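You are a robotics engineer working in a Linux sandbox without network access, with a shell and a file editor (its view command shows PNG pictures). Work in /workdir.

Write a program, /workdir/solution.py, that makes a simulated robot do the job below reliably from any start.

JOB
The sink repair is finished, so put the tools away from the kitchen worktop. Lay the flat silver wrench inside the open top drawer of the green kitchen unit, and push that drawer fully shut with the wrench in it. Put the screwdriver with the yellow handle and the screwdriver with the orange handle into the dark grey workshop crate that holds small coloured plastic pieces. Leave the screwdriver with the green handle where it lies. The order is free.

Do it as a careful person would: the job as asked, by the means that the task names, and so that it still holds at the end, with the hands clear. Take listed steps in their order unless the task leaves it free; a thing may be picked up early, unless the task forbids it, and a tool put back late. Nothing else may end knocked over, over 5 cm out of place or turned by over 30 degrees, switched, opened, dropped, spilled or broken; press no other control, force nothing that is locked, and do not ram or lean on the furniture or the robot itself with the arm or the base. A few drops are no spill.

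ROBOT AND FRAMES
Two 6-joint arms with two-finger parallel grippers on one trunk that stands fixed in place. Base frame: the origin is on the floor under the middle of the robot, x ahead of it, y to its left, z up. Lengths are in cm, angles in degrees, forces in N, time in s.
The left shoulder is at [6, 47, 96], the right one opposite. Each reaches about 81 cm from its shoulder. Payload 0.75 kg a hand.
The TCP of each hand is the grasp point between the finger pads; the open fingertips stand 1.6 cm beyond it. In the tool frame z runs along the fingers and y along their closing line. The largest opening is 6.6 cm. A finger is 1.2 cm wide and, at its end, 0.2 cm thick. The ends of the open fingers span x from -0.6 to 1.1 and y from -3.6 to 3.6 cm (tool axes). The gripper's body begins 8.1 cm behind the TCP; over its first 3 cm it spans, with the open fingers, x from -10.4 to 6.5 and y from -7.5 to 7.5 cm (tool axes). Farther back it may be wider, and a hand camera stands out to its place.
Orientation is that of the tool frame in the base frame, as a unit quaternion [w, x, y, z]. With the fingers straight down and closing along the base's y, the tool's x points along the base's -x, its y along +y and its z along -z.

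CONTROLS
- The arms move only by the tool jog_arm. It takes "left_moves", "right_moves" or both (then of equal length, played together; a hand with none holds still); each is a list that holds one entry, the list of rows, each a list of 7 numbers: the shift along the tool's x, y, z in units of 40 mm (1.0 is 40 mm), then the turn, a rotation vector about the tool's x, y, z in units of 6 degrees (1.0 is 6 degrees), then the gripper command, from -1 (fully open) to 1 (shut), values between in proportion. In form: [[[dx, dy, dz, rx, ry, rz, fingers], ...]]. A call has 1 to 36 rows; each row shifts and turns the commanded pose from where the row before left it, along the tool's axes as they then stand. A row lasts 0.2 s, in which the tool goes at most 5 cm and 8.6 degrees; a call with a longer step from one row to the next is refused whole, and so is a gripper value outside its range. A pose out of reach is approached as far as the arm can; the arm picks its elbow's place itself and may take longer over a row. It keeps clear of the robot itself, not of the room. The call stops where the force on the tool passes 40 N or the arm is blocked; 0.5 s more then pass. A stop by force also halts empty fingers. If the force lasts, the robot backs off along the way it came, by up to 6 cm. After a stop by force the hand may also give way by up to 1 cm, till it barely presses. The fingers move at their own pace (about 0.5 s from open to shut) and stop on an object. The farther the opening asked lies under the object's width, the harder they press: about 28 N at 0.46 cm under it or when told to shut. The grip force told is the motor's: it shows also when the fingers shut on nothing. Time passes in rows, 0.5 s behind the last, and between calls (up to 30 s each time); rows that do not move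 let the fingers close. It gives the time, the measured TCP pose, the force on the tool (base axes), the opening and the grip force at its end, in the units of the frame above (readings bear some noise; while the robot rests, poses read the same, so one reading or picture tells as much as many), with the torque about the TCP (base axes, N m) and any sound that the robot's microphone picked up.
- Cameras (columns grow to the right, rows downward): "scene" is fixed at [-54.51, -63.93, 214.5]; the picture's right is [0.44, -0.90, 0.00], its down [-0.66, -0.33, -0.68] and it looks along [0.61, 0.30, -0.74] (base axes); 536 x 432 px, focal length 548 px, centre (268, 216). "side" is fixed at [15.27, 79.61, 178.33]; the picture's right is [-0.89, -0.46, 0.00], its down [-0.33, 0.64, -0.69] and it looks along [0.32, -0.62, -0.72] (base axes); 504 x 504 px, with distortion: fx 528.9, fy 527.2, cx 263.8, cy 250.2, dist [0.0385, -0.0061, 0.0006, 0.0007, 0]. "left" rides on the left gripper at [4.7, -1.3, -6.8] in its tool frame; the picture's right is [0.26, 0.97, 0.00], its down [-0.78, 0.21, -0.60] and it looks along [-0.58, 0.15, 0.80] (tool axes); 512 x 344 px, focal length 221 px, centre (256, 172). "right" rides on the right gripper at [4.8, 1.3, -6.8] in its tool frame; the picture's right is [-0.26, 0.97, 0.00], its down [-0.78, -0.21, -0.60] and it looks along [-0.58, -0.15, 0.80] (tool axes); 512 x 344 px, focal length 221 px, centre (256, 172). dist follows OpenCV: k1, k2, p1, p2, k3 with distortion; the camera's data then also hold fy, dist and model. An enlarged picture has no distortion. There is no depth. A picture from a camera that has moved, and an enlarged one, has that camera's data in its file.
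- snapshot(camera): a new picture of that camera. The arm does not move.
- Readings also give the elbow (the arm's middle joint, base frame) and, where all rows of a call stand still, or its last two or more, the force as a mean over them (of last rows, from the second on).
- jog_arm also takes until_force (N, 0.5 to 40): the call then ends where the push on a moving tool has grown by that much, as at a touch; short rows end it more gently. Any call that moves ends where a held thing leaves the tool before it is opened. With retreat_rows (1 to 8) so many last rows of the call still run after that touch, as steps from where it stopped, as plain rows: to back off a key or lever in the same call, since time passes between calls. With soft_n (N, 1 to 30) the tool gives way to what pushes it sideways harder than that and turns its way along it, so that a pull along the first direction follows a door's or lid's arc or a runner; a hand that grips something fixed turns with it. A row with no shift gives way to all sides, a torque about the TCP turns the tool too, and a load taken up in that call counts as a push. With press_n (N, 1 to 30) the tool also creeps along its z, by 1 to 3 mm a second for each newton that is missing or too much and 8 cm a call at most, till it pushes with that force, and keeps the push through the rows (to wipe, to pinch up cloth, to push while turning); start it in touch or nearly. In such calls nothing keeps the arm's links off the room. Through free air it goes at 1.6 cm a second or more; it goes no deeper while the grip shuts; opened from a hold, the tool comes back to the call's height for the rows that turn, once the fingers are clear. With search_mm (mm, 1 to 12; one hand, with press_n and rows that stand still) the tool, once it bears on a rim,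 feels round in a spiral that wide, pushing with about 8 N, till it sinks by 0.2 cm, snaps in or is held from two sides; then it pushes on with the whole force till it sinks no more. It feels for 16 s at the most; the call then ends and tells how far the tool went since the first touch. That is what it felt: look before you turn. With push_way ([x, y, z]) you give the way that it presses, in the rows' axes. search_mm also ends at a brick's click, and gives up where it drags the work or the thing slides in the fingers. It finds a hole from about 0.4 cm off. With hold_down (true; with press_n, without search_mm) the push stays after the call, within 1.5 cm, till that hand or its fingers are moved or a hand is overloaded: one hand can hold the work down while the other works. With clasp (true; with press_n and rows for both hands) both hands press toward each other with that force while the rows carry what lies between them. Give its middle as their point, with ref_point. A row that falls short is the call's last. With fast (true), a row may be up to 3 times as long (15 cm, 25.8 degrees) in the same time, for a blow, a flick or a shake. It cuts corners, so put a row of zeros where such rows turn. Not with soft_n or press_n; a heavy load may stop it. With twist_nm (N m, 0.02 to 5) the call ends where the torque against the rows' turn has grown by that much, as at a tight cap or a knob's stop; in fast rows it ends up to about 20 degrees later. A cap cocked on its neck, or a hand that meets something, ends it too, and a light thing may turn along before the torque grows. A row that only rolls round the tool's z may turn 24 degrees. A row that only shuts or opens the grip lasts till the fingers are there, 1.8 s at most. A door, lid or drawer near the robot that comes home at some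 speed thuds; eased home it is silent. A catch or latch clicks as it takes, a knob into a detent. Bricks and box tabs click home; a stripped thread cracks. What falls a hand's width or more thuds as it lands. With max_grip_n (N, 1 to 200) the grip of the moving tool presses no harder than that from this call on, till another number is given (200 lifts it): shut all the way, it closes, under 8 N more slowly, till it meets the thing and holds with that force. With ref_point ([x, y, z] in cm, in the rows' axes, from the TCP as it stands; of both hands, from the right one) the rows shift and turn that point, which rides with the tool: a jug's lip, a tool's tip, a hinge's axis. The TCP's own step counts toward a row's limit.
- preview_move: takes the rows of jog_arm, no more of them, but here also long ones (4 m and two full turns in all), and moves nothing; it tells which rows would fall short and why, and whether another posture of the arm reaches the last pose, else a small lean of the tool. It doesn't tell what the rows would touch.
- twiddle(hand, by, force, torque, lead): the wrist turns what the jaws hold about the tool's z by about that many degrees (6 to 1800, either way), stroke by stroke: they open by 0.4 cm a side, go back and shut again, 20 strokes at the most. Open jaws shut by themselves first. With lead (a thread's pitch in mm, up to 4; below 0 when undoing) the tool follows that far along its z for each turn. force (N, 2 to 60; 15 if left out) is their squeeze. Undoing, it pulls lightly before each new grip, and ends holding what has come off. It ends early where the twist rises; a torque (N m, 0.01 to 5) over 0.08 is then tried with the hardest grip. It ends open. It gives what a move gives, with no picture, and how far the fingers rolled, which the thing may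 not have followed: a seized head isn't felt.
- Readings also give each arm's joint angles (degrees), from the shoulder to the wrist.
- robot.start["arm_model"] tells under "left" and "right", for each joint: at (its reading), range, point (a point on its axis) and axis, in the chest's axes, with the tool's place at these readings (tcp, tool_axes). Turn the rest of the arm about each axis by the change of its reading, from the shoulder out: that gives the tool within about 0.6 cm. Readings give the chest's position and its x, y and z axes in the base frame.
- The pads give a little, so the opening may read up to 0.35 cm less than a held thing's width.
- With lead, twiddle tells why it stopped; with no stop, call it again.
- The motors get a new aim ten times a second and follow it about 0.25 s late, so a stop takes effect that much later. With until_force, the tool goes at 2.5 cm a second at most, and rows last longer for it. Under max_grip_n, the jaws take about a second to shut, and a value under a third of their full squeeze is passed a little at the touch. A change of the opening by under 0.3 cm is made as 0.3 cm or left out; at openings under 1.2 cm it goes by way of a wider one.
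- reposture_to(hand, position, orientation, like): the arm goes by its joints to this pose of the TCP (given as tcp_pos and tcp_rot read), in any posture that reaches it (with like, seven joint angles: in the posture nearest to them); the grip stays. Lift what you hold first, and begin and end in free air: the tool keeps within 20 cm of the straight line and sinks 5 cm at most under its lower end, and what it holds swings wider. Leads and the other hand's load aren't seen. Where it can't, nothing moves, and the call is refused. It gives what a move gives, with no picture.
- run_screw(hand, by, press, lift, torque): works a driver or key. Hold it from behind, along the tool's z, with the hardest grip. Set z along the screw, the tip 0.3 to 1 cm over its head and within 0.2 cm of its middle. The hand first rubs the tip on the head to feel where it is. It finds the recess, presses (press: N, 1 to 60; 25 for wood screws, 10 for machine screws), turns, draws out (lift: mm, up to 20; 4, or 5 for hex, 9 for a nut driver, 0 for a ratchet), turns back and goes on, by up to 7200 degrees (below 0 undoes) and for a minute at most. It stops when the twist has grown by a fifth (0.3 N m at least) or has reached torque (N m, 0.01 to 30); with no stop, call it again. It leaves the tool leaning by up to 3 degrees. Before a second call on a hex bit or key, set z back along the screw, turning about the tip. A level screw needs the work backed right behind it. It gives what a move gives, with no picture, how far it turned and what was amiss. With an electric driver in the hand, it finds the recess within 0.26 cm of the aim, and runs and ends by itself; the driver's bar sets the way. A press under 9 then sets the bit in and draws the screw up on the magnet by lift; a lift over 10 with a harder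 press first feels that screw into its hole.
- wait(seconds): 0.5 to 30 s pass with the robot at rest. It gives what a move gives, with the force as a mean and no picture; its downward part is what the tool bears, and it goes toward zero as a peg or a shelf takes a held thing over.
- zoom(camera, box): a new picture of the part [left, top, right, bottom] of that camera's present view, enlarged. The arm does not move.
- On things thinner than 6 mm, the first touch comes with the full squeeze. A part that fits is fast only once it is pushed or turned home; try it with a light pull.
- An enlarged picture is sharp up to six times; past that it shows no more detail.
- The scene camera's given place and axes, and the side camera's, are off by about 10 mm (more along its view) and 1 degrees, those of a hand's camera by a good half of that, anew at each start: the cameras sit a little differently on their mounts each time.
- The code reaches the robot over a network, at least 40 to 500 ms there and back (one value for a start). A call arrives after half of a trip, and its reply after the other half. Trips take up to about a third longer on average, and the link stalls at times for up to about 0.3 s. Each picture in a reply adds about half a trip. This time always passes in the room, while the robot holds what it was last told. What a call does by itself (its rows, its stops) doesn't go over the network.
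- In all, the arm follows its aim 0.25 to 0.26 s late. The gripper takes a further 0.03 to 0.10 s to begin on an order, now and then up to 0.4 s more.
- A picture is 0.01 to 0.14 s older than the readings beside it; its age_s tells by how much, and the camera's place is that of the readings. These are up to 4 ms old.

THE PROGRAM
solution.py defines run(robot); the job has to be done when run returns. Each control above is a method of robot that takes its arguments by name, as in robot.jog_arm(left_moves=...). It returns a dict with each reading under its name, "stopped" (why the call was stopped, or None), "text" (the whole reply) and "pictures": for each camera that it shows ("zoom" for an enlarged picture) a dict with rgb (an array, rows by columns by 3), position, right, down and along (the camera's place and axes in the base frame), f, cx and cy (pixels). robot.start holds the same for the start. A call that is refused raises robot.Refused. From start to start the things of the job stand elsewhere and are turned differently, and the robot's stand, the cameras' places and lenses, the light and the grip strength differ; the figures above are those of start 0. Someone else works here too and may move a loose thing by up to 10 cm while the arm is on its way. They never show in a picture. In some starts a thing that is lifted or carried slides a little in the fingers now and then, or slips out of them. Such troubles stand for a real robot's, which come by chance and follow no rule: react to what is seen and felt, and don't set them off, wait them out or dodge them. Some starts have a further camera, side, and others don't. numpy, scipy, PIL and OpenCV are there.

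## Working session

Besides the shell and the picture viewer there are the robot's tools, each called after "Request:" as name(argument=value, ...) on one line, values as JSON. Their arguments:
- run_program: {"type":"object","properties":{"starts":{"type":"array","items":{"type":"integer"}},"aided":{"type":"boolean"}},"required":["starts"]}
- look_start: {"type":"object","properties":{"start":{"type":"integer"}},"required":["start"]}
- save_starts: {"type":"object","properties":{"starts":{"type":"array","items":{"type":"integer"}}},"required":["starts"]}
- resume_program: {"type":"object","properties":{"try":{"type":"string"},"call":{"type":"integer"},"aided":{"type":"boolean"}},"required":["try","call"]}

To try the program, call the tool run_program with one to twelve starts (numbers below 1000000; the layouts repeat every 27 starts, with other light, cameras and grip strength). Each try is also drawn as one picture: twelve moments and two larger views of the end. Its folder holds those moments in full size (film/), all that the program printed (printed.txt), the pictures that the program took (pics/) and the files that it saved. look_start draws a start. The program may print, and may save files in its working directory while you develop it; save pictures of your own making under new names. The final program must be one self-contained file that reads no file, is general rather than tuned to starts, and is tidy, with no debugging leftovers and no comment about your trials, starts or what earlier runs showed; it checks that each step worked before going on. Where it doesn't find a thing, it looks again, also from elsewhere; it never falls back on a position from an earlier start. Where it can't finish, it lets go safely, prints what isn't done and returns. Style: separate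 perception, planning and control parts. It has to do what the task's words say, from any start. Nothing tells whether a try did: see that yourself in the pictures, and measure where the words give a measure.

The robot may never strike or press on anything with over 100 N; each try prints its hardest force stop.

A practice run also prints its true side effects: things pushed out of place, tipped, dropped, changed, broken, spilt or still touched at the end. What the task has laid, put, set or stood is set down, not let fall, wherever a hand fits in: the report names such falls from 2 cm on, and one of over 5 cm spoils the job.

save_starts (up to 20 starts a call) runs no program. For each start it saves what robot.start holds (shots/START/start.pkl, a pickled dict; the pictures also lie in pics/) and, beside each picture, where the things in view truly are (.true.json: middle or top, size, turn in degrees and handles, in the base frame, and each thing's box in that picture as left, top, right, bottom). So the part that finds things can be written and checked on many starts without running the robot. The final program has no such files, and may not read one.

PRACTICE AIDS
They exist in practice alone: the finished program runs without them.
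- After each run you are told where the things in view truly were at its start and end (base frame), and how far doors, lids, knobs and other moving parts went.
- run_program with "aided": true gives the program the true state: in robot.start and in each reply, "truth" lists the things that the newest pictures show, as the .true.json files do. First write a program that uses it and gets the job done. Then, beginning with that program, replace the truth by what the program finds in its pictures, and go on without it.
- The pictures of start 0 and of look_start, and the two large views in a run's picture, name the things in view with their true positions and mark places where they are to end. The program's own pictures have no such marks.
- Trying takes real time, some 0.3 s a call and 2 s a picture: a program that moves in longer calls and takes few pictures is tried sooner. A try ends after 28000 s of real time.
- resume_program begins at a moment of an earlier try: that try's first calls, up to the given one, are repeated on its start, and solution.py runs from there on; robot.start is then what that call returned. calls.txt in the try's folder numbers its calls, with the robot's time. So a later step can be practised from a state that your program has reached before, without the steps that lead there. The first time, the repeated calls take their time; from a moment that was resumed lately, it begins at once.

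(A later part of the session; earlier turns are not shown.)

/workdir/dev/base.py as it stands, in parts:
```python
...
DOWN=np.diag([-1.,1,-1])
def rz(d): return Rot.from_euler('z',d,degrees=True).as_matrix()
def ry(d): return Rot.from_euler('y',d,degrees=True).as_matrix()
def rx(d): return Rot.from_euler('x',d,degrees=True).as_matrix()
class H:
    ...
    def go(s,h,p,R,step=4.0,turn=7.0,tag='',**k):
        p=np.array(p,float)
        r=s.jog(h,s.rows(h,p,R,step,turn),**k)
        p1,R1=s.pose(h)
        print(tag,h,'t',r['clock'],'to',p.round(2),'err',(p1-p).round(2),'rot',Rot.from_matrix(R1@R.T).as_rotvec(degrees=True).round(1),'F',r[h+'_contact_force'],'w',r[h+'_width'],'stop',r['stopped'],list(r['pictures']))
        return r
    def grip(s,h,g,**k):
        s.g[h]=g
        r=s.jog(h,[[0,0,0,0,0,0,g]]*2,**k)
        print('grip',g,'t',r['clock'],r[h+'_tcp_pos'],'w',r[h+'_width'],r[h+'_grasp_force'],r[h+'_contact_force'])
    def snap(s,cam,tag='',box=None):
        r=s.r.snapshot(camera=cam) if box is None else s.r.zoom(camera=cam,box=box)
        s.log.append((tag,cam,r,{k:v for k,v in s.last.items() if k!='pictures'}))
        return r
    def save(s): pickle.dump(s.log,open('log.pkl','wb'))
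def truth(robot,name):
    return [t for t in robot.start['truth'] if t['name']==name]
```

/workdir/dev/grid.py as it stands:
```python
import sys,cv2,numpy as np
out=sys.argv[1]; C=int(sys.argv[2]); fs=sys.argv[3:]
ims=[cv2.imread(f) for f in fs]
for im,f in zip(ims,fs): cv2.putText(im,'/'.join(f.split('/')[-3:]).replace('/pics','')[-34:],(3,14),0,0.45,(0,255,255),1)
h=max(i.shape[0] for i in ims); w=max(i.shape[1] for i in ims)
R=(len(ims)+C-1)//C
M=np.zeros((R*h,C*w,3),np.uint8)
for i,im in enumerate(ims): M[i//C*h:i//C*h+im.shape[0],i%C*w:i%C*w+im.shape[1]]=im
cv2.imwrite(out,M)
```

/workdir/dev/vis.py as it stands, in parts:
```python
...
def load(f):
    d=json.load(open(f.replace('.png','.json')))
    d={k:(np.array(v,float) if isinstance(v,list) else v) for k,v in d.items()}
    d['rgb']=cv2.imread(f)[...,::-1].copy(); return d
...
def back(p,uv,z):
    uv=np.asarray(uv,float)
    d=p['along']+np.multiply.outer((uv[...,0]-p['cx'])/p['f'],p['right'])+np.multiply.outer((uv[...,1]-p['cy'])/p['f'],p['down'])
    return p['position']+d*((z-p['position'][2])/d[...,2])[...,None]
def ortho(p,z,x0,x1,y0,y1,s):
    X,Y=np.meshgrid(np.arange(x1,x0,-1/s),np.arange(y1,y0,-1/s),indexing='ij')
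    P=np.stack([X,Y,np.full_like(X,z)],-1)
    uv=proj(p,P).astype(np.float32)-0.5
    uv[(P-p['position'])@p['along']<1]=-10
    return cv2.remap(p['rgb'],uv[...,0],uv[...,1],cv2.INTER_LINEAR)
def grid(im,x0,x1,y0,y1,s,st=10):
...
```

View /workdir/dev/g.png

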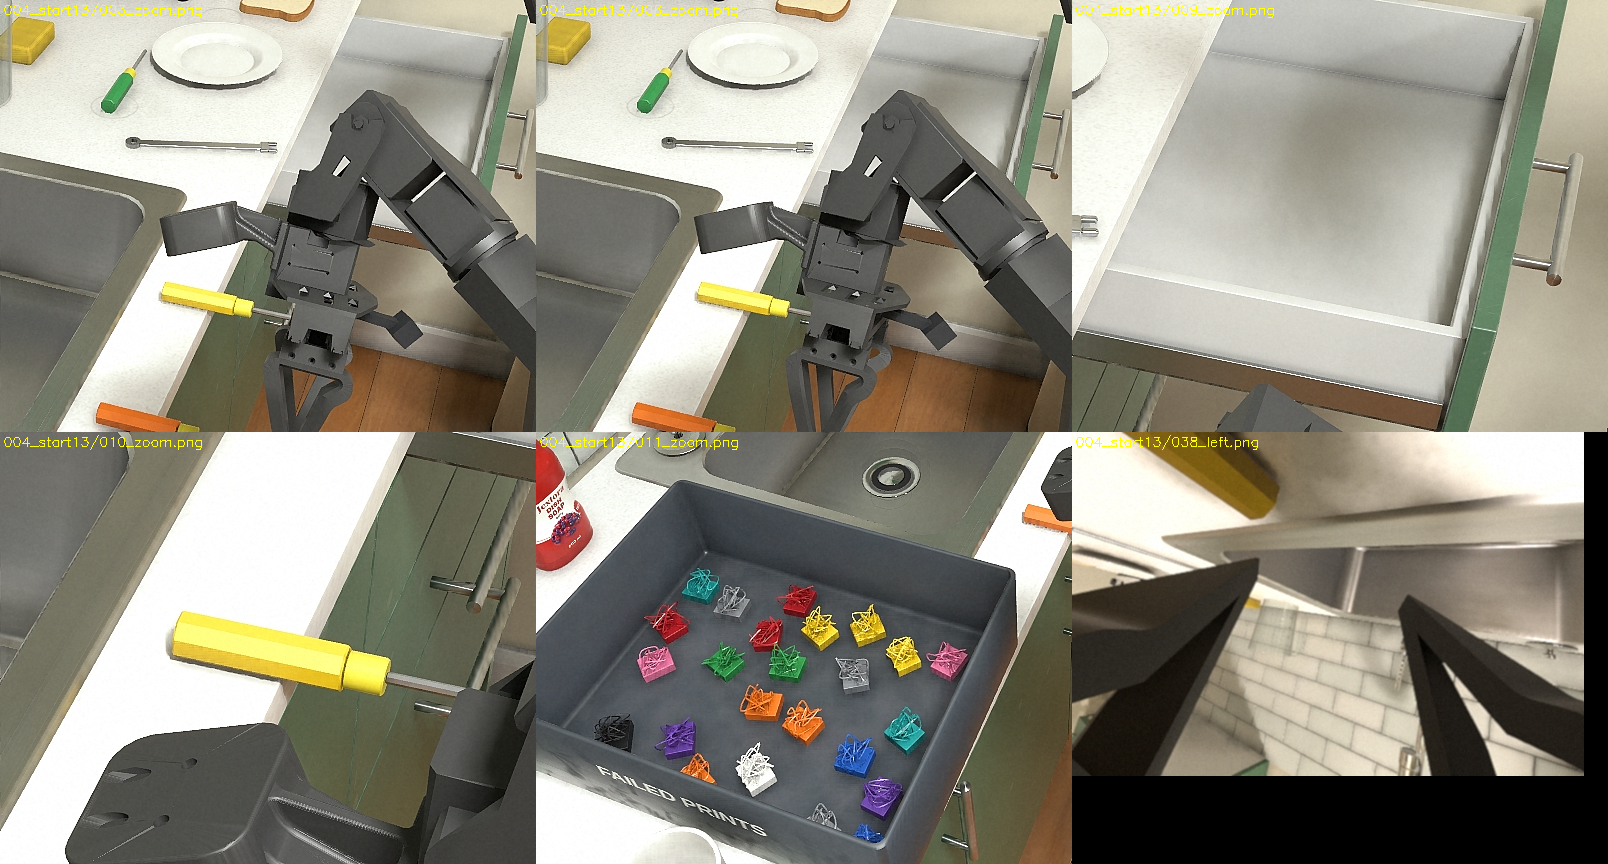

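```bash
cd /workdir; cat > dev/manh.py <<'E'
import numpy as np, cv2
from scipy.spatial.transform import Rotation as Rot
def rays(p,uv):
    uv=np.asarray(uv,float)
    x=(uv[...,0]-p['cx'])/p['f']; y=(uv[...,1]-p['cy'])/p.get('fy',p['f'])
    if 'dist' in p:
        K=np.eye(3); xy=cv2.undistortPoints(np.stack([x,y],-1).reshape(-1,1,2),K,np.asarray(p['dist'],float)).reshape(x.shape+(2,)); x,y=xy[...,0],xy[...,1]
    d=p['along']+x[...,None]*p['right']+y[...,None]*p['down']
    return d/np.linalg.norm(d,axis=-1,keepdims=True)
def level(p,sig,mask=None,dbg=False):
    g=cv2.cvtColor(p['rgb'],cv2.COLOR_RGB2GRAY)
    g2=np.uint8(255*(g/255.)**0.7)
    L=cv2.createLineSegmentDetector(cv2.LSD_REFINE_STD,0.8,0.6,1.2).detect(g2)[0].reshape(-1,2,2)+0.5
    ln=np.linalg.norm(L[:,1]-L[:,0],axis=1); k=ln>12
    if mask is not None:
        for t in (0.25,0.5,0.75):
            m=(L[:,0]*t+L[:,1]*(1-t)).astype(int); k&=~mask[np.clip(m[:,1],0,g.shape[0]-1),np.clip(m[:,0],0,g.shape[1]-1)]
    L=L[k]; ln=ln[k]
    a=rays(p,L[:,0]); b=rays(p,L[:,1]); n=np.cross(a,b); n/=np.linalg.norm(n,axis=1,keepdims=True)
    m=a+b; m/=np.linalg.norm(m,axis=1,keepdims=True)
    s=np.sqrt(np.clip(1-m*m,0.03,1))
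    noise=np.radians(0.25)+0.35/ln
    def res(w):
        return Rot.from_rotvec(w).apply(n)/s
    st=np.radians(sig)*0.5
    G=np.stack(np.meshgrid(*[np.arange(-5,6)*st]*3),-1).reshape(-1,3)
    Q=Rot.from_rotvec(G).as_matrix()
    r=np.abs(np.einsum('gij,nj->gni',Q,n)/s).min(2)
    wt=np.minimum(ln,80)
    sc=(wt*np.exp(-0.5*(r/np.hypot(noise,st*0.5))**2)).sum(1)-12*(G**2).sum(1)/np.radians(sig)**2
    best=None
    for w in G[np.argsort(-sc)[:6]]:
        for it in range(12):
            N=Rot.from_rotvec(w).apply(n); R=N/s; ax=np.abs(R).argmin(1); i=np.arange(len(n)); r=R[i,ax]
            J=np.cross(N,np.eye(3)[ax])/s[i,ax][:,None]
            tol=np.hypot(noise,st*0.5*0.6**it)
            W=np.exp(-0.5*(r/tol/1.5)**2)/tol**2
            Hs=(J*W[:,None]).T@J+np.eye(3)/np.radians(sig)**2
            w=(Rot.from_rotvec(-np.linalg.solve(Hs,J.T@(W*r)+w/np.radians(sig)**2))*Rot.from_rotvec(w)).as_rotvec()
        score=(wt*np.exp(-0.5*(r/noise)**2)).sum()-12*w@w/np.radians(sig)**2
        if best is None or score>best[0]: best=(score,w,Hs,ax,np.abs(r)<2*noise)
    score,w,Hs,ax,inl=best
    sd=np.degrees(np.sqrt(np.diag(np.linalg.inv(Hs))))
    if dbg:
        im=p['rgb'].copy()
        for l,a_,i_ in zip(L,ax,inl):
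            cv2.line(im,tuple(l[0].astype(int)),tuple(l[1].astype(int)),[(255,0,0),(0,255,0),(0,100,255)][a_] if i_ else (255,255,0),1)
        return w,sd,im
    return w,sd
def turned(p,w):
    q=dict(p); Q=Rot.from_rotvec(w)
    for k in ('right','down','along'): q[k]=Q.apply(p[k])
    return q
E
cat > dev/t2.py <<'E'
import sys; sys.path.insert(0,'dev')
from vis import *; from manh import *
import time
ims=[]
for n in range(0,16):
    s=pickle.load(open(f'shots/{n}/start.pkl','rb'))
    line=f'{n:2d}'
    for cam in ['scene','left','right']:
        p=s['pictures'][cam]
        mask=None
        if cam!='scene':
            g=cv2.cvtColor(p['rgb'],cv2.COLOR_RGB2GRAY); mask=(g<45); mask[:90]=False
            mask=cv2.dilate(cv2.morphologyEx(np.uint8(mask),cv2.MORPH_OPEN,np.ones((5,5))),np.ones((9,9)))>0
        w,sd,im=level(p,1 if cam=='scene' else 3.5,mask,True)
        q=turned(p,w)
        e0=[];e1=[]
        for t in json.load(open(f'shots/{n}/pics/000_{cam}.true.json'))['things']:
            if 'box' in t and t['name'] in('screwdriver','ten millimeter wrench','failed print') and min(t['box'])>2 and t['box'][2]<im.shape[1]-2 and t['box'][3]<im.shape[0]-2:
                b=t['box']; uv=[(b[0]+b[2])/2,(b[1]+b[3])/2]; c=np.array(t['centre'])
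                e0.append((back(p,uv,c[2])-c)[:2]); e1.append((back(q,uv,c[2])-c)[:2])
        line+=f' | {cam[0]} {np.degrees(w).round(1)} sd{sd.max():.1f} '+(f'{np.mean(e0,0).round(1)}>{np.mean(e1,0).round(1)}' if e0 else '')
        if n<2: ims.append(cv2.resize(im,(512,380)))
    print(line)
cv2.imwrite('dev/g.png',np.vstack([np.hstack(ims[:3]),np.hstack(ims[3:6])])[...,::-1])
E
time python3 dev/t2.py
```

```text
 0 | s [-0.5 -0.3  0.5] sd0.1 [-1.2 -2.2]>[-0.9 -2.2] | l [-1.6  1.8 -0.6] sd0.2 [-2.3  1.1]>[-3.5 -0. ] | r [ 0.3  2.4 -1.6] sd0.2 [2.2 0.7]>[-1.6 -0.4]
 1 | s [0.1 0.6 0.6] sd0.1 [ 2.6 -0. ]>[0.2 0.4] | l [-0.4 -5.   0.2] sd0.1  | r [-0.2  0.   0.9] sd0.2 [-0.7 -1. ]>[-0.5 -0.5]
 2 | s [-0.7  0.6 -0.8] sd0.1 [-0.   1.2]>[-1.6 -0.6] | l [-2.5 -1.8  2.4] sd0.3  | r [ 4.4  0.4 -1.8] sd0.2 [ 1.7 -3. ]>[-1.  -0.9]
 3 | s [ 0.3  0.  -0.5] sd0.1 [-1.4 -0.6]>[-0.4  0.2] | l [ 1.4 -2.1  1.1] sd0.2  | r [ 0.6 -2.3 -0.3] sd0.2 [-5.2 -1.6]>[-2.  -1.2]
 4 | s [-0.6 -0.8 -0.2] sd0.1 [-3.6  0.1]>[-2.1 -1. ] | l [2.  2.3 2.8] sd0.2  | r [ 2.6 -1.2  4. ] sd0.2 [-2.9 -2.4]>[-2.   1.5]
 5 | s [ 0.7 -0.4  0.9] sd0.1 [ 1.3 -2.4]>[0.8 1.2] | l [-3.2 -1.4 -0.5] sd0.1 [-1.2  2.9]>[0.7 0.4] | r [ 2.5  0.6 -0.4] sd0.2 [-2.5 -1. ]>[-3.   0.7]
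 6 | s [ 0.1 -0.1  0.6] sd0.1 [-0.9 -0.7]>[ 0.4 -0.2] | l [2.6 2.7 3.7] sd0.2  | r [-1.9 -0.4  1.5] sd0.2 [-3.4  1. ]>[-3.6  0.1]
 7 | s [-0.3  0.1  0.9] sd0.1 [-0.2 -0.4]>[ 0.3 -0.5] | l [-3.2 -0.1 -0.5] sd0.3 [-2.6  3.3]>[-1.8 -0.1] | r [ 2.7 -0.2  3.5] sd0.2 [-3.6 -4.5]>[-3.9  0. ]
 8 | s [ 0.9 -0.3 -1.4] sd0.1 [-3.1 -1.6]>[ 0.4 -0.6] | l [-1.4  3.5 -1.8] sd0.2 [1.8 2. ]>[-2.9  0.2] | r [-1.7  0.4  0.6] sd0.2 [-3.9  1.3]>[-4.8  0.1]
 9 | s [-0.3  0.8  1. ] sd0.1 [ 3.  -0.8]>[-0.4 -0.8] | l [ 2.8 -0.7 -1.4] sd0.2  | r [-0.1 -1.6 -0.3] sd0.2 [-3.6 -0.2]>[-0.8 -1. ]
10 | s [-0.6  0.5 -0.9] sd0.1 [2.9 1.3]>[ 0.7 -0.8] | l [-1.1 -0.9 -1.4] sd0.2 [-6.5  1. ]>[-6.2 -1. ] | r [ 2.   4.2 -1.7] sd0.2 [-0.3  0. ]>[-5.3  0.2]
11 | s [-0.2 -0.3  0.5] sd0.1 [-0.3  0.4]>[-0.7  0.1] | l [ 6.2 -1.2  0.7] sd0.2  | r [ 1.2 -0.2  2.8] sd0.3 [-1.3 -3.8]>[-0.7 -0.7]
12 | s [-0.3 -0.4 -0.9] sd0.1 [0.  0.8]>[-0.3 -0.6] | l [ 1.4 -1.5  0.7] sd0.2 [-8.1 -0.9]>[-7.1  0.1] | r [-1.  -0.8  2.2] sd0.2 [ 1.6 -0.4]>[2.1 0.3]
13 | s [-0.3 -0.7 -0.2] sd0.1 [-1.8  0.1]>[-0.8 -0.9] | l [-0.9 -1.1  0.4] sd0.1 [-5.4  1.6]>[-4.   0.5] | r [1.  3.7 2.5] sd0.2 [ 2.9 -3.5]>[-2.4 -0.2]
14 | s [-0.5  0.5  0.2] sd0.1 [2.  1.2]>[ 0.4 -0.9] | l [ 2.8  2.  -3.7] sd0.1  | r [ 0.3 -0.4 -2.2] sd0.1 [-3.5  1.2]>[-2.4  0.2]
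15 | s [-0.4  1.3 -0.3] sd0.1 [3.5 1.3]>[1.  0.6] | l [2.4 2.4 1. ] sd0.2 [ 3.2 -1.6]>[0.  0.4] | r [-1.3 -2.  -1.5] sd0.2 [-4.4  1.6]>[-2.3  0.1]
real	0m2.794s
user	0m2.806s
sys	0m0.154s
```

View /workdir/dev/g.png

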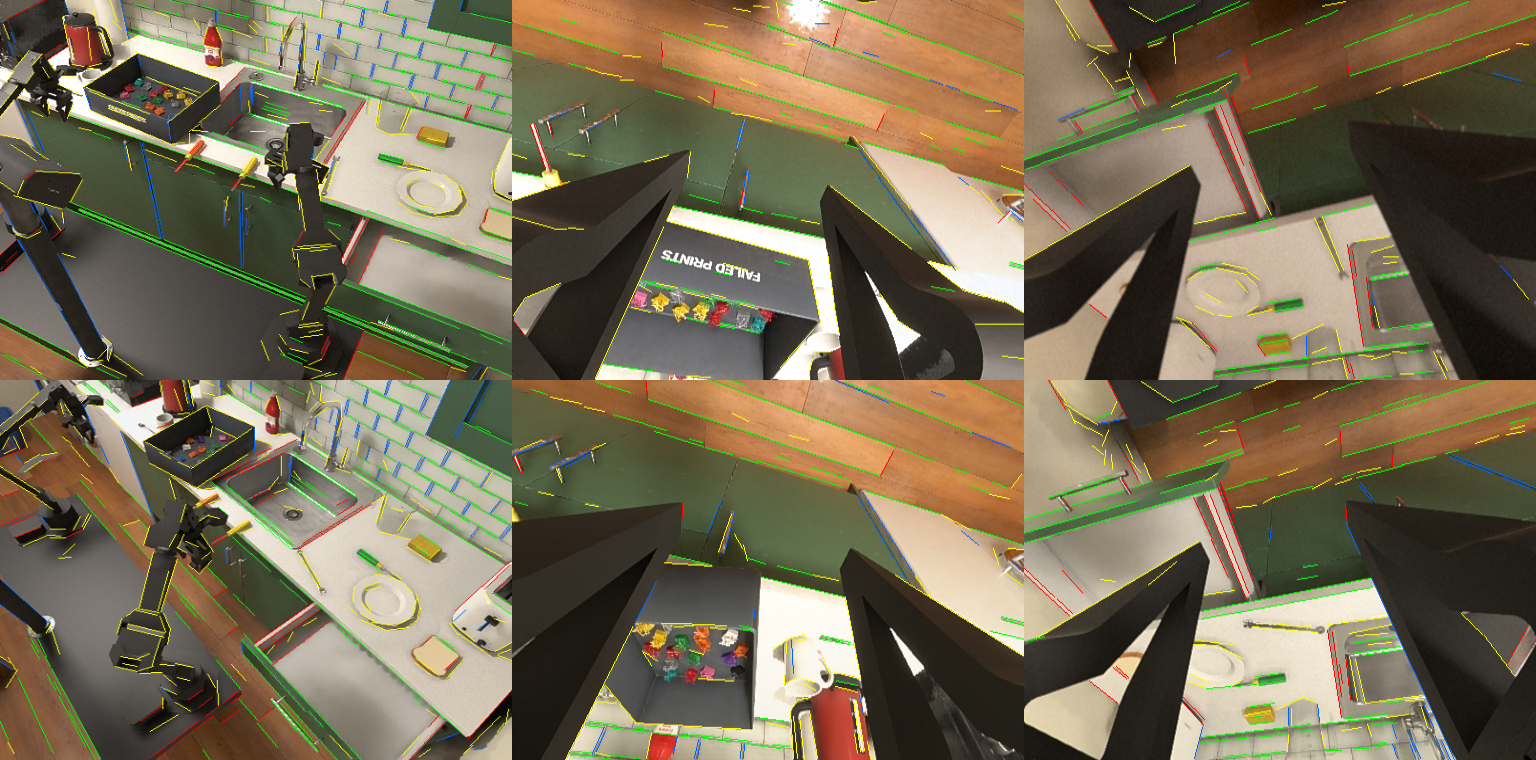

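```bash
cd /workdir; cat dev/base.py > solution.py; cat >> solution.py <<'E'
def proj(p,P):
    d=np.asarray(P,float)-p['position']
    z=d@p['along']; return p['cx']+p['f']*(d@p['right'])/z,p['cy']+p['f']*(d@p['down'])/z
def zoomat(h,cam,P,half,tag):
    u,v=proj(h.r.start['pictures'][cam],P)
    h.snap(cam,tag,[int(u-half*1.24),int(v-half),int(u+half*1.24),int(v+half)])
def ori(yaw,pitch,roll=0): return rz(yaw)@rx(roll)@ry(-pitch)@DOWN
def run(robot):
    h=H(robot)
    w=np.array(truth(robot,'ten millimeter wrench')[0]['centre'])
    # look at the drawer
    for i in range(2): h.go('right',[30,-66,108],ori(0,-10))
    h.snap('right','drawer')
    for i in range(2): h.go('right',[40,-52,108],ori(-90,0))
    h.snap('right','drawer2')
    zoomat(h,'scene',[40,-52,116],50,'g1')
    for i in range(2): h.go('right',[40,-52,108],ori(0,0))
    zoomat(h,'scene',[40,-52,116],50,'g2')
    # crosswise wrench
    R=ori(28,40)
    h.go('right',w+[-14,-5,15],R); h.snap('right','w0')
    tip=R@np.array([0.6,0,1.6])
    p=w-tip; p[2]=91-tip[2]
    h.go('right',p+[-3,-1,6],R); h.go('right',p+[0,0,3],R,step=1); h.snap('right','w1')
    print(h.last['right_joint angles'])
    h.go('right',p+[0,0,1.5],R,step=0.5)
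    h.go('right',p+[0,0,-1],R,step=0.3,until_force=6); print(p)
    h.snap('right','w2')
    for g in (-0.5,0,0.3,0.6,1): h.grip('right',g)
    h.snap('right','w3')
    h.go('right',p+[-5,-2,5],R,step=1); h.snap('right','w4')
    print([t for t in h.last['truth'] if 'wrench' in t['name']])
    R=ori(-90,40)
    h.go('right',[50,-55,100],ori(-30,40),step=3,turn=6)
    h.go('right',[41,-76,98],R,step=3,turn=6); h.go('right',[41,-76,96],R); h.snap('right','d0')
    h.go('right',[41,-76,82],R,step=2)
    h.go('right',[41,-76,77],R,step=0.3,until_force=6); h.snap('right','d1')
    zoomat(h,'scene',[40,-66,84],50,'g2')
    h.grip('right',0); h.go('right',[41,-76,100],R,step=3); h.snap('right','d2')
    h.g['right']=1
    R=ori(-15,65)
    h.go('right',[30,-84,102],ori(-50,50)); h.go('right',[20,-86,98],R); h.go('right',[20,-86,81],R,step=2); h.go('right',[20,-86,80],R,step=2)
    print(h.last['right_joint angles']); h.snap('right','p0'); zoomat(h,'scene',[25,-76,84],60,'g2')
    for x in range(22,62,3):
        r=h.go('right',[x,-86,80],R,step=0.5)
        print('      ',[t['now'] for t in r['truth'] if 'now' in t], [v for k,v in r.items() if 'sound' in k or 'hear' in k], h.last['right_joint angles'])
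        if r['stopped']: print(r['text']); break
    h.snap('right','p1'); zoomat(h,'scene',[50,-76,84],50,'g2')
    h.go('right',[40,-86,84],R,step=2); h.snap('right','p2')
    h.save()
E
```

```text
(no output)
```

Request:
run_program(starts=[21], aided=true)

```text
start 21: the program ran to its end; ended at 88 s after 61 calls; force stops 1, the hardest at 40 N; side effects: none; picture: runs/005_start21/film.png
truly, at the start (base frame, cm): ten millimeter wrench middle [74.9, -36.1, 91.5], turned 176.0 degrees; top kitchen unit drawer inside top [54.8, -72.9, 76.8], turned -90.0 degrees; top kitchen unit drawer middle [48.2, -72.9, 78.7], slid to 32.0 (shut 0.0, open 47.5); screwdriver middle [52.0, -5.3, 92.1], turned 82.0 degrees; scrap crate middle [75.6, 39.5, 97.2], turned 173.0 degrees; screwdriver middle [52.0, 15.7, 92.1], turned 82.0 degrees; failed print middle [59.8, 44.9, 92.8], turned 145.0 degrees; failed print middle [60.8, 50.2, 92.7], turned -5.0 degrees; failed print middle [60.9, 40.1, 92.8], turned 44.0 degrees; failed print middle [61.5, 31.4, 92.9], turned 114.0 degrees; failed print middle [65.4, 48.7, 92.7], turned -2.0 degrees; failed print middle [67.9, 41.7, 92.8], turned -24.0 degrees
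truly, at the end (base frame, cm): ten millimeter wrench middle [73.4, -36.3, 91.3], turned 144.0 degrees; top kitchen unit drawer middle [80.2, -72.9, 78.7], slid to 0.0 (shut 0.0, open 47.5); screwdriver middle [52.0, -5.3, 92.1], turned 82.0 degrees; scrap crate middle [75.6, 39.5, 97.2], turned 173.0 degrees; screwdriver middle [52.0, 15.7, 92.1], turned 82.0 degrees; slice of bread middle [67.6, -85.0, 91.7]; failed print middle [59.8, 44.9, 92.8], turned 145.0 degrees; failed print middle [60.8, 50.2, 92.7], turned -5.0 degrees; failed print middle [60.9, 40.1, 92.8], turned 44.0 degrees; dinner plate middle [71.5, -62.0, 91.9], turned 90.0 degrees; failed print middle [61.5, 31.4, 92.9], turned 114.0 degrees; failed print middle [65.4, 48.7, 92.7], turned -2.0 degrees; failed print middle [67.9, 41.7, 92.8], turned -24.0 degrees
truly, parts that move: top kitchen unit drawer slides from 0 (shut) to 475 (open) mm: 320 at the start, -0 to 320 on the way, 0 at the end; second kitchen unit drawer slides from 0 (shut) to 475 (open) mm: 0 at the start, 0 to 0 on the way, 0 at the end; third kitchen unit drawer slides from 0 (shut) to 475 (open) mm: 0 at the start, 0 to 0 on the way, 0 at the end; toaster lever slides from 0 (shut) to 76 (open) mm: -0 at the start, -0 to -0 on the way, -0 at the end
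-12.0, 10.5, 7.5] w 0.0 stop None []
       [15.17, 0.0] [] [-60.6, 41.9, 0.0, 107.8, 117.1, 46.8, -149.9]
 right t 74.3 to [ 46. -86.  80.] err [-0.05 -0.11  0.  ] rot [ 0.   0.1 -0.2] F [-12.5, 9.5, 8.9] w 0.0 stop None []
       [12.17, 0.0] [] [-56.8, 43.3, 0.0, 104.1, 119.6, 43.8, -148.8]
 right t 76.4 to [ 49. -86.  80.] err [-0.05 -0.07  0.01] rot [-0.2  0.1 -0. ] F [-13.1, 9.5, 8.2] w 0.0 stop None []
       [9.15, 0.0] [] [-53.4, 45.1, 0.0, 99.6, 120.7, 40.8, -147.1]
 right t 78.5 to [ 52. -86.  80.] err [ 0.02 -0.01  0.  ] rot [-0.2  0.1 -0. ] F [-14.6, 9.3, 9.1] w 0.0 stop None []
       [6.09, 0.0, 0.0] [] [-50.2, 47.2, 0.0, 94.5, 121.4, 37.6, -144.6]
 right t 80.4 to [ 55. -86.  80.] err [-0.02 -0.03 -0.04] rot [ 0.3 -0.2  0.1] F [-15.0, 10.1, 8.4] w 0.0 stop None []
       [3.09, 0.0, 0.0, -0.0] [] [-47.6, 49.8, 0.0, 88.6, 120.4, 34.8, -140.5]
 right t 82.6 to [ 58. -86.  80.] err [ 0.07  0.5  -0.24] rot [0.1 0.2 0.6] F [-20.9, 14.9, 10.6] w 0.0 stop None []
       [-0.0, 0.0, 0.0, -0.0] ['click'] [-44.5, 52.3, 0.0, 83.0, 119.4, 31.4, -137.3]
 right t 83.9 to [ 61. -86.  80.] err [-2.97 -0.39 -0.78] rot [ 0.3  1.3 -0.4] F [8.9, -7.7, -3.8] w 0.0 stop stopped in row 3 (right hand): the force on the tool passed its limit at 40 N (the readings are from after the stop); the commanded pose is now the measured one []
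       [-0.0, 0.0, 0.0, -0.0] [] [-44.9, 53.5, 0.0, 81.0, 117.6, 29.9, -135.2]
clock: 83.9
left_tcp_pos: [29.98, 46.98, 115.86]
left_tcp_rot: [-0.005, 0.001, 1.0, 0.001]
left_contact_force: [0.1, 0.2, 0.7]
left_torque: [0.0, 0.0, 0.0]
left_width: 6.6
left_grasp_force: 0.0
left_joint angles: [0.1, -19.2, 0.0, 90.7, -0.1, 109.1, -0.1]
left_elbow: [1.69, 46.99, 126.3]
right_tcp_pos: [58.03, -86.39, 79.22]
right_tcp_rot: [0.523, 0.114, 0.842, -0.071]
right_contact_force: [8.9, -7.7, -3.8]
right_torque: [-0.01, 0.31, -0.42]
right_width: 0.0
right_grasp_force: 0.2
right_joint angles: [-44.9, 53.5, 0.0, 81.0, 117.6, 29.9, -135.2]
right_elbow: [25.6, -66.5, 109.12]
right joints allow a turn about the tool's z of: [310.0, -40.0]
chest position: [0.01, -0.0, 96.0]
chest axes: [[1.0, 0.0002, 0.0], [-0.0002, 1.0, 0.0], [0.0, 0.0, 1.0]]
stops so far: 1, the hardest at 40 N
stopped in row 3 (right hand): the force on the tool passed its limit at 40 N (the readings are from after the stop); the commanded pose is now the measured one
 right t 87.4 to [ 40. -86.  84.] err [ 0.16  0.3  -0.57] rot [ 1.2 -0.2  0.1] F [7.2, -11.0, -9.7] w 0.0 stop None []
```

```bash
cd /workdir; cut -c1-170 runs/005_start21/printed.txt | head -46; P=runs/005_start21/pics; python3 dev/grid.py dev/g.png 4 $(ls $P/*.png | tail -n +5 | head -16); python3 -c "
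import cv2; im=cv2.imread('dev/g.png'); cv2.imwrite('dev/g.png',cv2.resize(im,None,fx=0.8,fy=0.8,interpolation=cv2.INTER_AREA))"
```

```text
 right t 2.2 to [ 30. -66. 108.] err [-0.14  0.61 -0.06] rot [ 1.  -0.1  0.1] F [-9.5, 7.6, -6.9] w 6.6 stop None []
 right t 3.1 to [ 30. -66. 108.] err [-0.03 -0.18 -0.12] rot [ 0.1  0.4 -0.1] F [-10.1, 7.6, -6.4] w 6.6 stop None []
 right t 6.8 to [ 40. -52. 108.] err [-0.15 -0.46 -0.17] rot [-0.6 -0.   0.4] F [-11.7, 1.3, -5.0] w 6.6 stop None []
 right t 7.7 to [ 40. -52. 108.] err [ 0.1  -0.11 -0.12] rot [-0.4 -0.2 -0.2] F [-14.0, 1.5, -9.8] w 6.6 stop None []
 right t 11.8 to [ 40. -52. 108.] err [0.13 0.14 0.09] rot [ 0.3  0.5 -0.3] F [-10.5, 0.9, -6.3] w 6.6 stop None []
 right t 12.7 to [ 40. -52. 108.] err [0.23 0.01 0.05] rot [-0.2  0.1 -0.1] F [7.7, -1.1, 7.7] w 6.6 stop None []
 right t 15.2 to [ 60.9 -41.1 106.5] err [-0.4  -0.18 -0.15] rot [-0.3  0.6 -0.2] F [-17.2, -0.1, -5.4] w 6.6 stop None []
 right t 17.0 to [ 71.4  -37.37  98.61] err [0.05 0.26 0.37] rot [ 0.1 -0.4  0.4] F [-26.8, -1.4, -5.6] w 6.6 stop None []
 right t 18.7 to [ 74.4  -36.37  95.61] err [ 0.27  0.11 -0.09] rot [ 0.2 -0.3  0.4] F [-32.7, -3.0, -5.8] w 6.6 stop None []
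[4.6, 52.8, 0.0, 34.5, 18.3, 56.3, -29.0]
 right t 20.3 to [ 74.4  -36.37  94.11] err [ 0.15  0.08 -0.84] rot [-0.3  0.7 -0.1] F [19.3, 1.8, 5.1] w 6.6 stop None []
 right t 21.6 to [ 74.4  -36.37  91.61] err [0.16 0.08 1.2 ] rot [-0.3  0.4 -0.1] F [17.9, 1.1, 4.5] w 6.58 stop stopped in row 3 (right hand): the force on the tool chan
[ 74.39774982 -36.36705116  92.61134367]
grip -0.5 t 23.3 [74.64, -36.52, 92.78] w 5.02 0.7 [30.9, 1.1, 6.1]
grip 0 t 24.6 [74.55, -36.44, 92.82] w 3.32 0.1 [3.3, -0.2, -0.2]
grip 0.3 t 25.7 [74.54, -36.42, 92.79] w 2.33 0.2 [15.4, 0.1, 1.5]
grip 0.6 t 27.0 [74.57, -36.34, 93.38] w 1.34 0.4 [-18.1, -2.0, -2.9]
grip 1 t 28.3 [74.6, -36.36, 93.37] w 0.0 22.2 [28.1, 0.8, 7.1]
 right t 31.0 to [ 69.4  -38.37  97.61] err [-0.07  0.17 -1.87] rot [-0.3  2.   0.3] F [27.6, 0.7, 2.0] w 0.0 stop None []
[{'name': 'ten millimeter wrench', 'centre': [73.4, -36.3, 91.3], 'size': [2.4, 21.1, 0.6], 'yaw': 144.0, 'tilt': 0, 'foot_top_z': [91.0, 91.6]}]
 right t 34.2 to [ 50. -55. 100.] err [-0.05 -0.02  0.65] rot [ 0.8 -1.3 -0.2] F [15.2, -1.3, 0.0] w 0.0 stop None []
 right t 36.9 to [ 41. -76.  98.] err [-0.28  0.32  0.7 ] rot [-0.  -1.   0.5] F [-12.6, 5.4, -2.5] w 0.0 stop None []
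 right t 37.8 to [ 41. -76.  96.] err [ 0.24 -0.22  0.61] rot [-0.2 -0.5 -0.5] F [2.9, -1.2, 5.2] w 0.0 stop None []
 right t 40.4 to [ 41. -76.  82.] err [-0.08 -0.16 -0.14] rot [ 0.1 -0.2 -0.2] F [3.1, -1.0, 5.0] w 0.0 stop None []
 right t 43.5 to [ 41. -76.  77.] err [-0.47 -0.02  1.82] rot [ 0.2  1.  -0.2] F [-1.3, -0.4, -2.4] w 0.0 stop stopped in row 12 (right hand): the force on the tool chang
grip 0 t 45.4 [40.41, -76.05, 78.88] w 3.3 0.0 [-2.0, -1.0, -1.5]
 right t 47.7 to [ 41. -76. 100.] err [-0.28  0.33 -1.02] rot [0.7 1.  0.3] F [-0.5, -0.5, -8.2] w 3.3 stop None []
 right t 50.0 to [ 30. -84. 102.] err [0.54 0.1  0.43] rot [-0.  -0.6  0.2] F [6.5, -12.1, 2.1] w 0.0 stop None []
 right t 51.9 to [ 20. -86.  98.] err [-0.02  0.22  0.62] rot [-0.4 -1.  -0.8] F [2.0, 12.2, -0.2] w 0.0 stop None []
 right t 54.4 to [ 20. -86.  81.] err [-0.09 -0.11  0.31] rot [ 0.  -0.7  0.8] F [-0.8, 10.8, 6.7] w 0.0 stop None []
 right t 55.3 to [ 20. -86.  80.] err [ 0.   -0.32  0.06] rot [-0.4  0.1 -0.2] F [-0.6, 2.9, 5.7] w 0.0 stop None []
[-95.7, 37.6, 0.0, 119.5, 88.5, 63.3, -155.1]
 right t 57.7 to [ 22. -86.  80.] err [-0.02 -0.04 -0.15] rot [-0.3  0.2  0.2] F [-1.8, 1.4, 4.3] w 0.0 stop None []
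       [31.21] [] [-92.5, 37.7, 0.0, 120.0, 91.2, 62.2, -155.5]
 right t 59.8 to [ 25. -86.  80.] err [ 0.07 -0.02 -0.17] rot [0.  0.1 0. ] F [-0.4, -6.0, -1.0] w 0.0 stop None []
       [31.21] [] [-87.3, 37.7, 0.0, 120.2, 96.2, 60.2, -155.6]
 right t 61.8 to [ 28. -86.  80.] err [-0.43  0.12 -0.29] rot [ 0.6  0.4 -0.6] F [-6.1, 4.8, 0.3] w 0.0 stop None []
       [30.52] [] [-83.0, 37.7, 0.0, 120.2, 100.6, 58.1, -155.3]
 right t 64.0 to [ 31. -86.  80.] err [-0.16  0.07  0.1 ] rot [ 0.3  0.  -0.4] F [-7.3, 11.4, 4.3] w 0.0 stop None []
       [27.25] [] [-77.8, 37.7, 0.0, 118.9, 104.8, 56.3, -154.6]
 right t 66.1 to [ 34. -86.  80.] err [0.03 0.07 0.19] rot [-0.3 -0.1  0.3] F [-8.5, 11.2, 6.1] w 0.0 stop None []
       [24.06] [] [-73.0, 38.4, 0.0, 116.8, 108.5, 54.4, -154.4]
 right t 68.0 to [ 37. -86.  80.] err [-0.01 -0.1   0.12] rot [-0.4  0.2  0.2] F [-9.4, 11.0, 8.6] w 0.0 stop None []
       [21.12] [] [-68.6, 39.3, 0.0, 114.3, 112.0, 51.8, -153.4]
 right t 70.1 to [ 40. -86.  80.] err [-0.17 -0.11  0.03] rot [-0.1 -0.  -0.3] F [-10.1, 10.7, 8.0] w 0.0 stop None []
       [18.28] [] [-64.5, 40.4, 0.0, 111.7, 115.4, 49.5, -152.3]
```

View /workdir/dev/g.png

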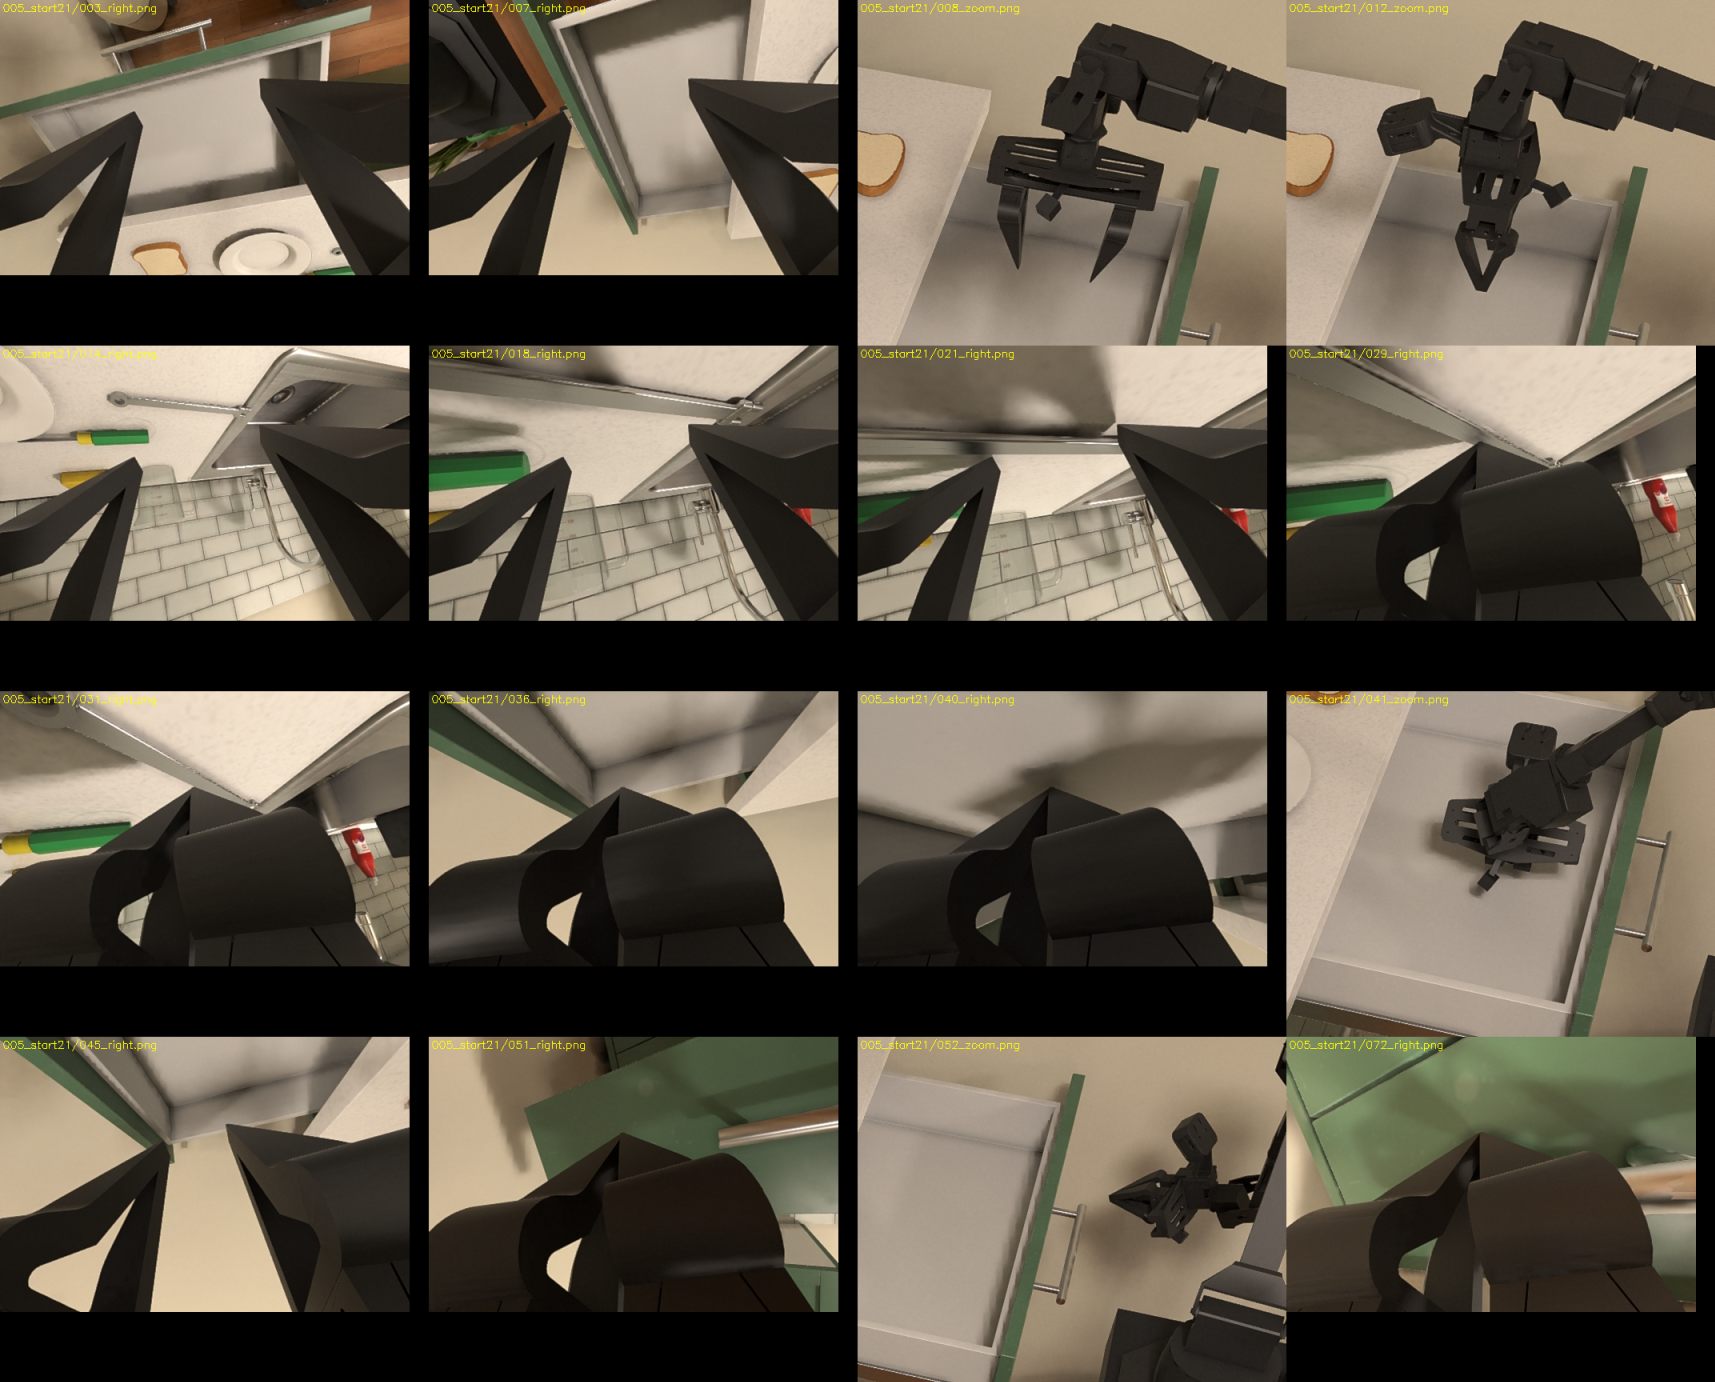

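```bash
cd /workdir; cat > dev/t3.py <<'E'
import sys; sys.path.insert(0,'dev')
from vis import *; from manh import *
log=pickle.load(open('runs/005_start21/log.pkl','rb'))
for tag,cam,r,l in log: print(tag,[t['now'] for t in r['truth'] if 'now' in t][:1],end='; ')
s=pickle.load(open('shots/21/start.pkl','rb')); p=s['pictures']['scene']; w,sd=level(p,1); print(np.degrees(w))
z=[r['pictures']['zoom'] for tag,cam,r,l in log if 'zoom' in r['pictures']]
ims=[]
a=(10,70,-105,-40,7)
ims.append(grid(ortho(turned(z[3],w),87.5,*a),*a,5))
h=log[0][2]['pictures']['right']; w2,sd=level(h,3.5); print(np.degrees(w2),sd)
ims.append(grid(ortho(turned(h,w2),87.5,*a),*a,5))
ims.append(grid(ortho(turned(p,w),83.3,*a),*a,5))
s=pickle.load(open('shots/13/start.pkl','rb')); p=s['pictures']['scene']; w,sd=level(p,1)
q=turned(load('runs/004_start13/pics/010_zoom.png'),w); a=(42,68,-16,4,16)
b=[grid(ortho(q,92.1,*a),*a,2),grid(ortho(q,91,*a),*a,2)]
q=turned(load('runs/004_start13/pics/003_zoom.png'),w); a=(54,80,-50,-28,16)
b.append(grid(ortho(q,91.5,*a),*a,2))
A=np.hstack(ims); B=np.hstack(b); M=np.zeros((A.shape[0]+B.shape[0],A.shape[1],3),np.uint8); M[:A.shape[0]]=A; M[A.shape[0]:,:B.shape[1]]=B
cv2.imwrite('dev/g.png',M[...,::-1])
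E
python3 dev/t3.py
```

```text
drawer [32.0]; drawer2 [32.0]; g1 [32.0]; g2 [32.0]; w0 [32.0]; w1 [32.0]; w2 [32.0]; w3 [32.0]; w4 [32.0]; d0 [32.0]; d1 [32.0]; g2 [32.0]; d2 [31.21]; p0 [31.21]; g2 [31.21]; p1 [-0.0]; g2 [-0.0]; p2 [0.0]; [-0.48083036 -0.24448526 -0.25089391]Traceback (most recent call last):
  File "/workdir/dev/t3.py", line 9, in <module>
    ims.append(grid(ortho(turned(z[3],w),87.5,*a),*a,5))
               ~~~~^^^^^^^^^^^^^^^^^^^^^^^^^^^^^^^^^^^^
  File "/workdir/dev/vis.py", line 26, in grid
    r=int((x1-x)*s); im[r,::3]=(0,255,255); cv2.putText(im,str(x),(0,r),0,0.35,(0,0,255),1)
                     ~~^^^^^^^
IndexError: index 420 is out of bounds for axis 0 with size 420
```

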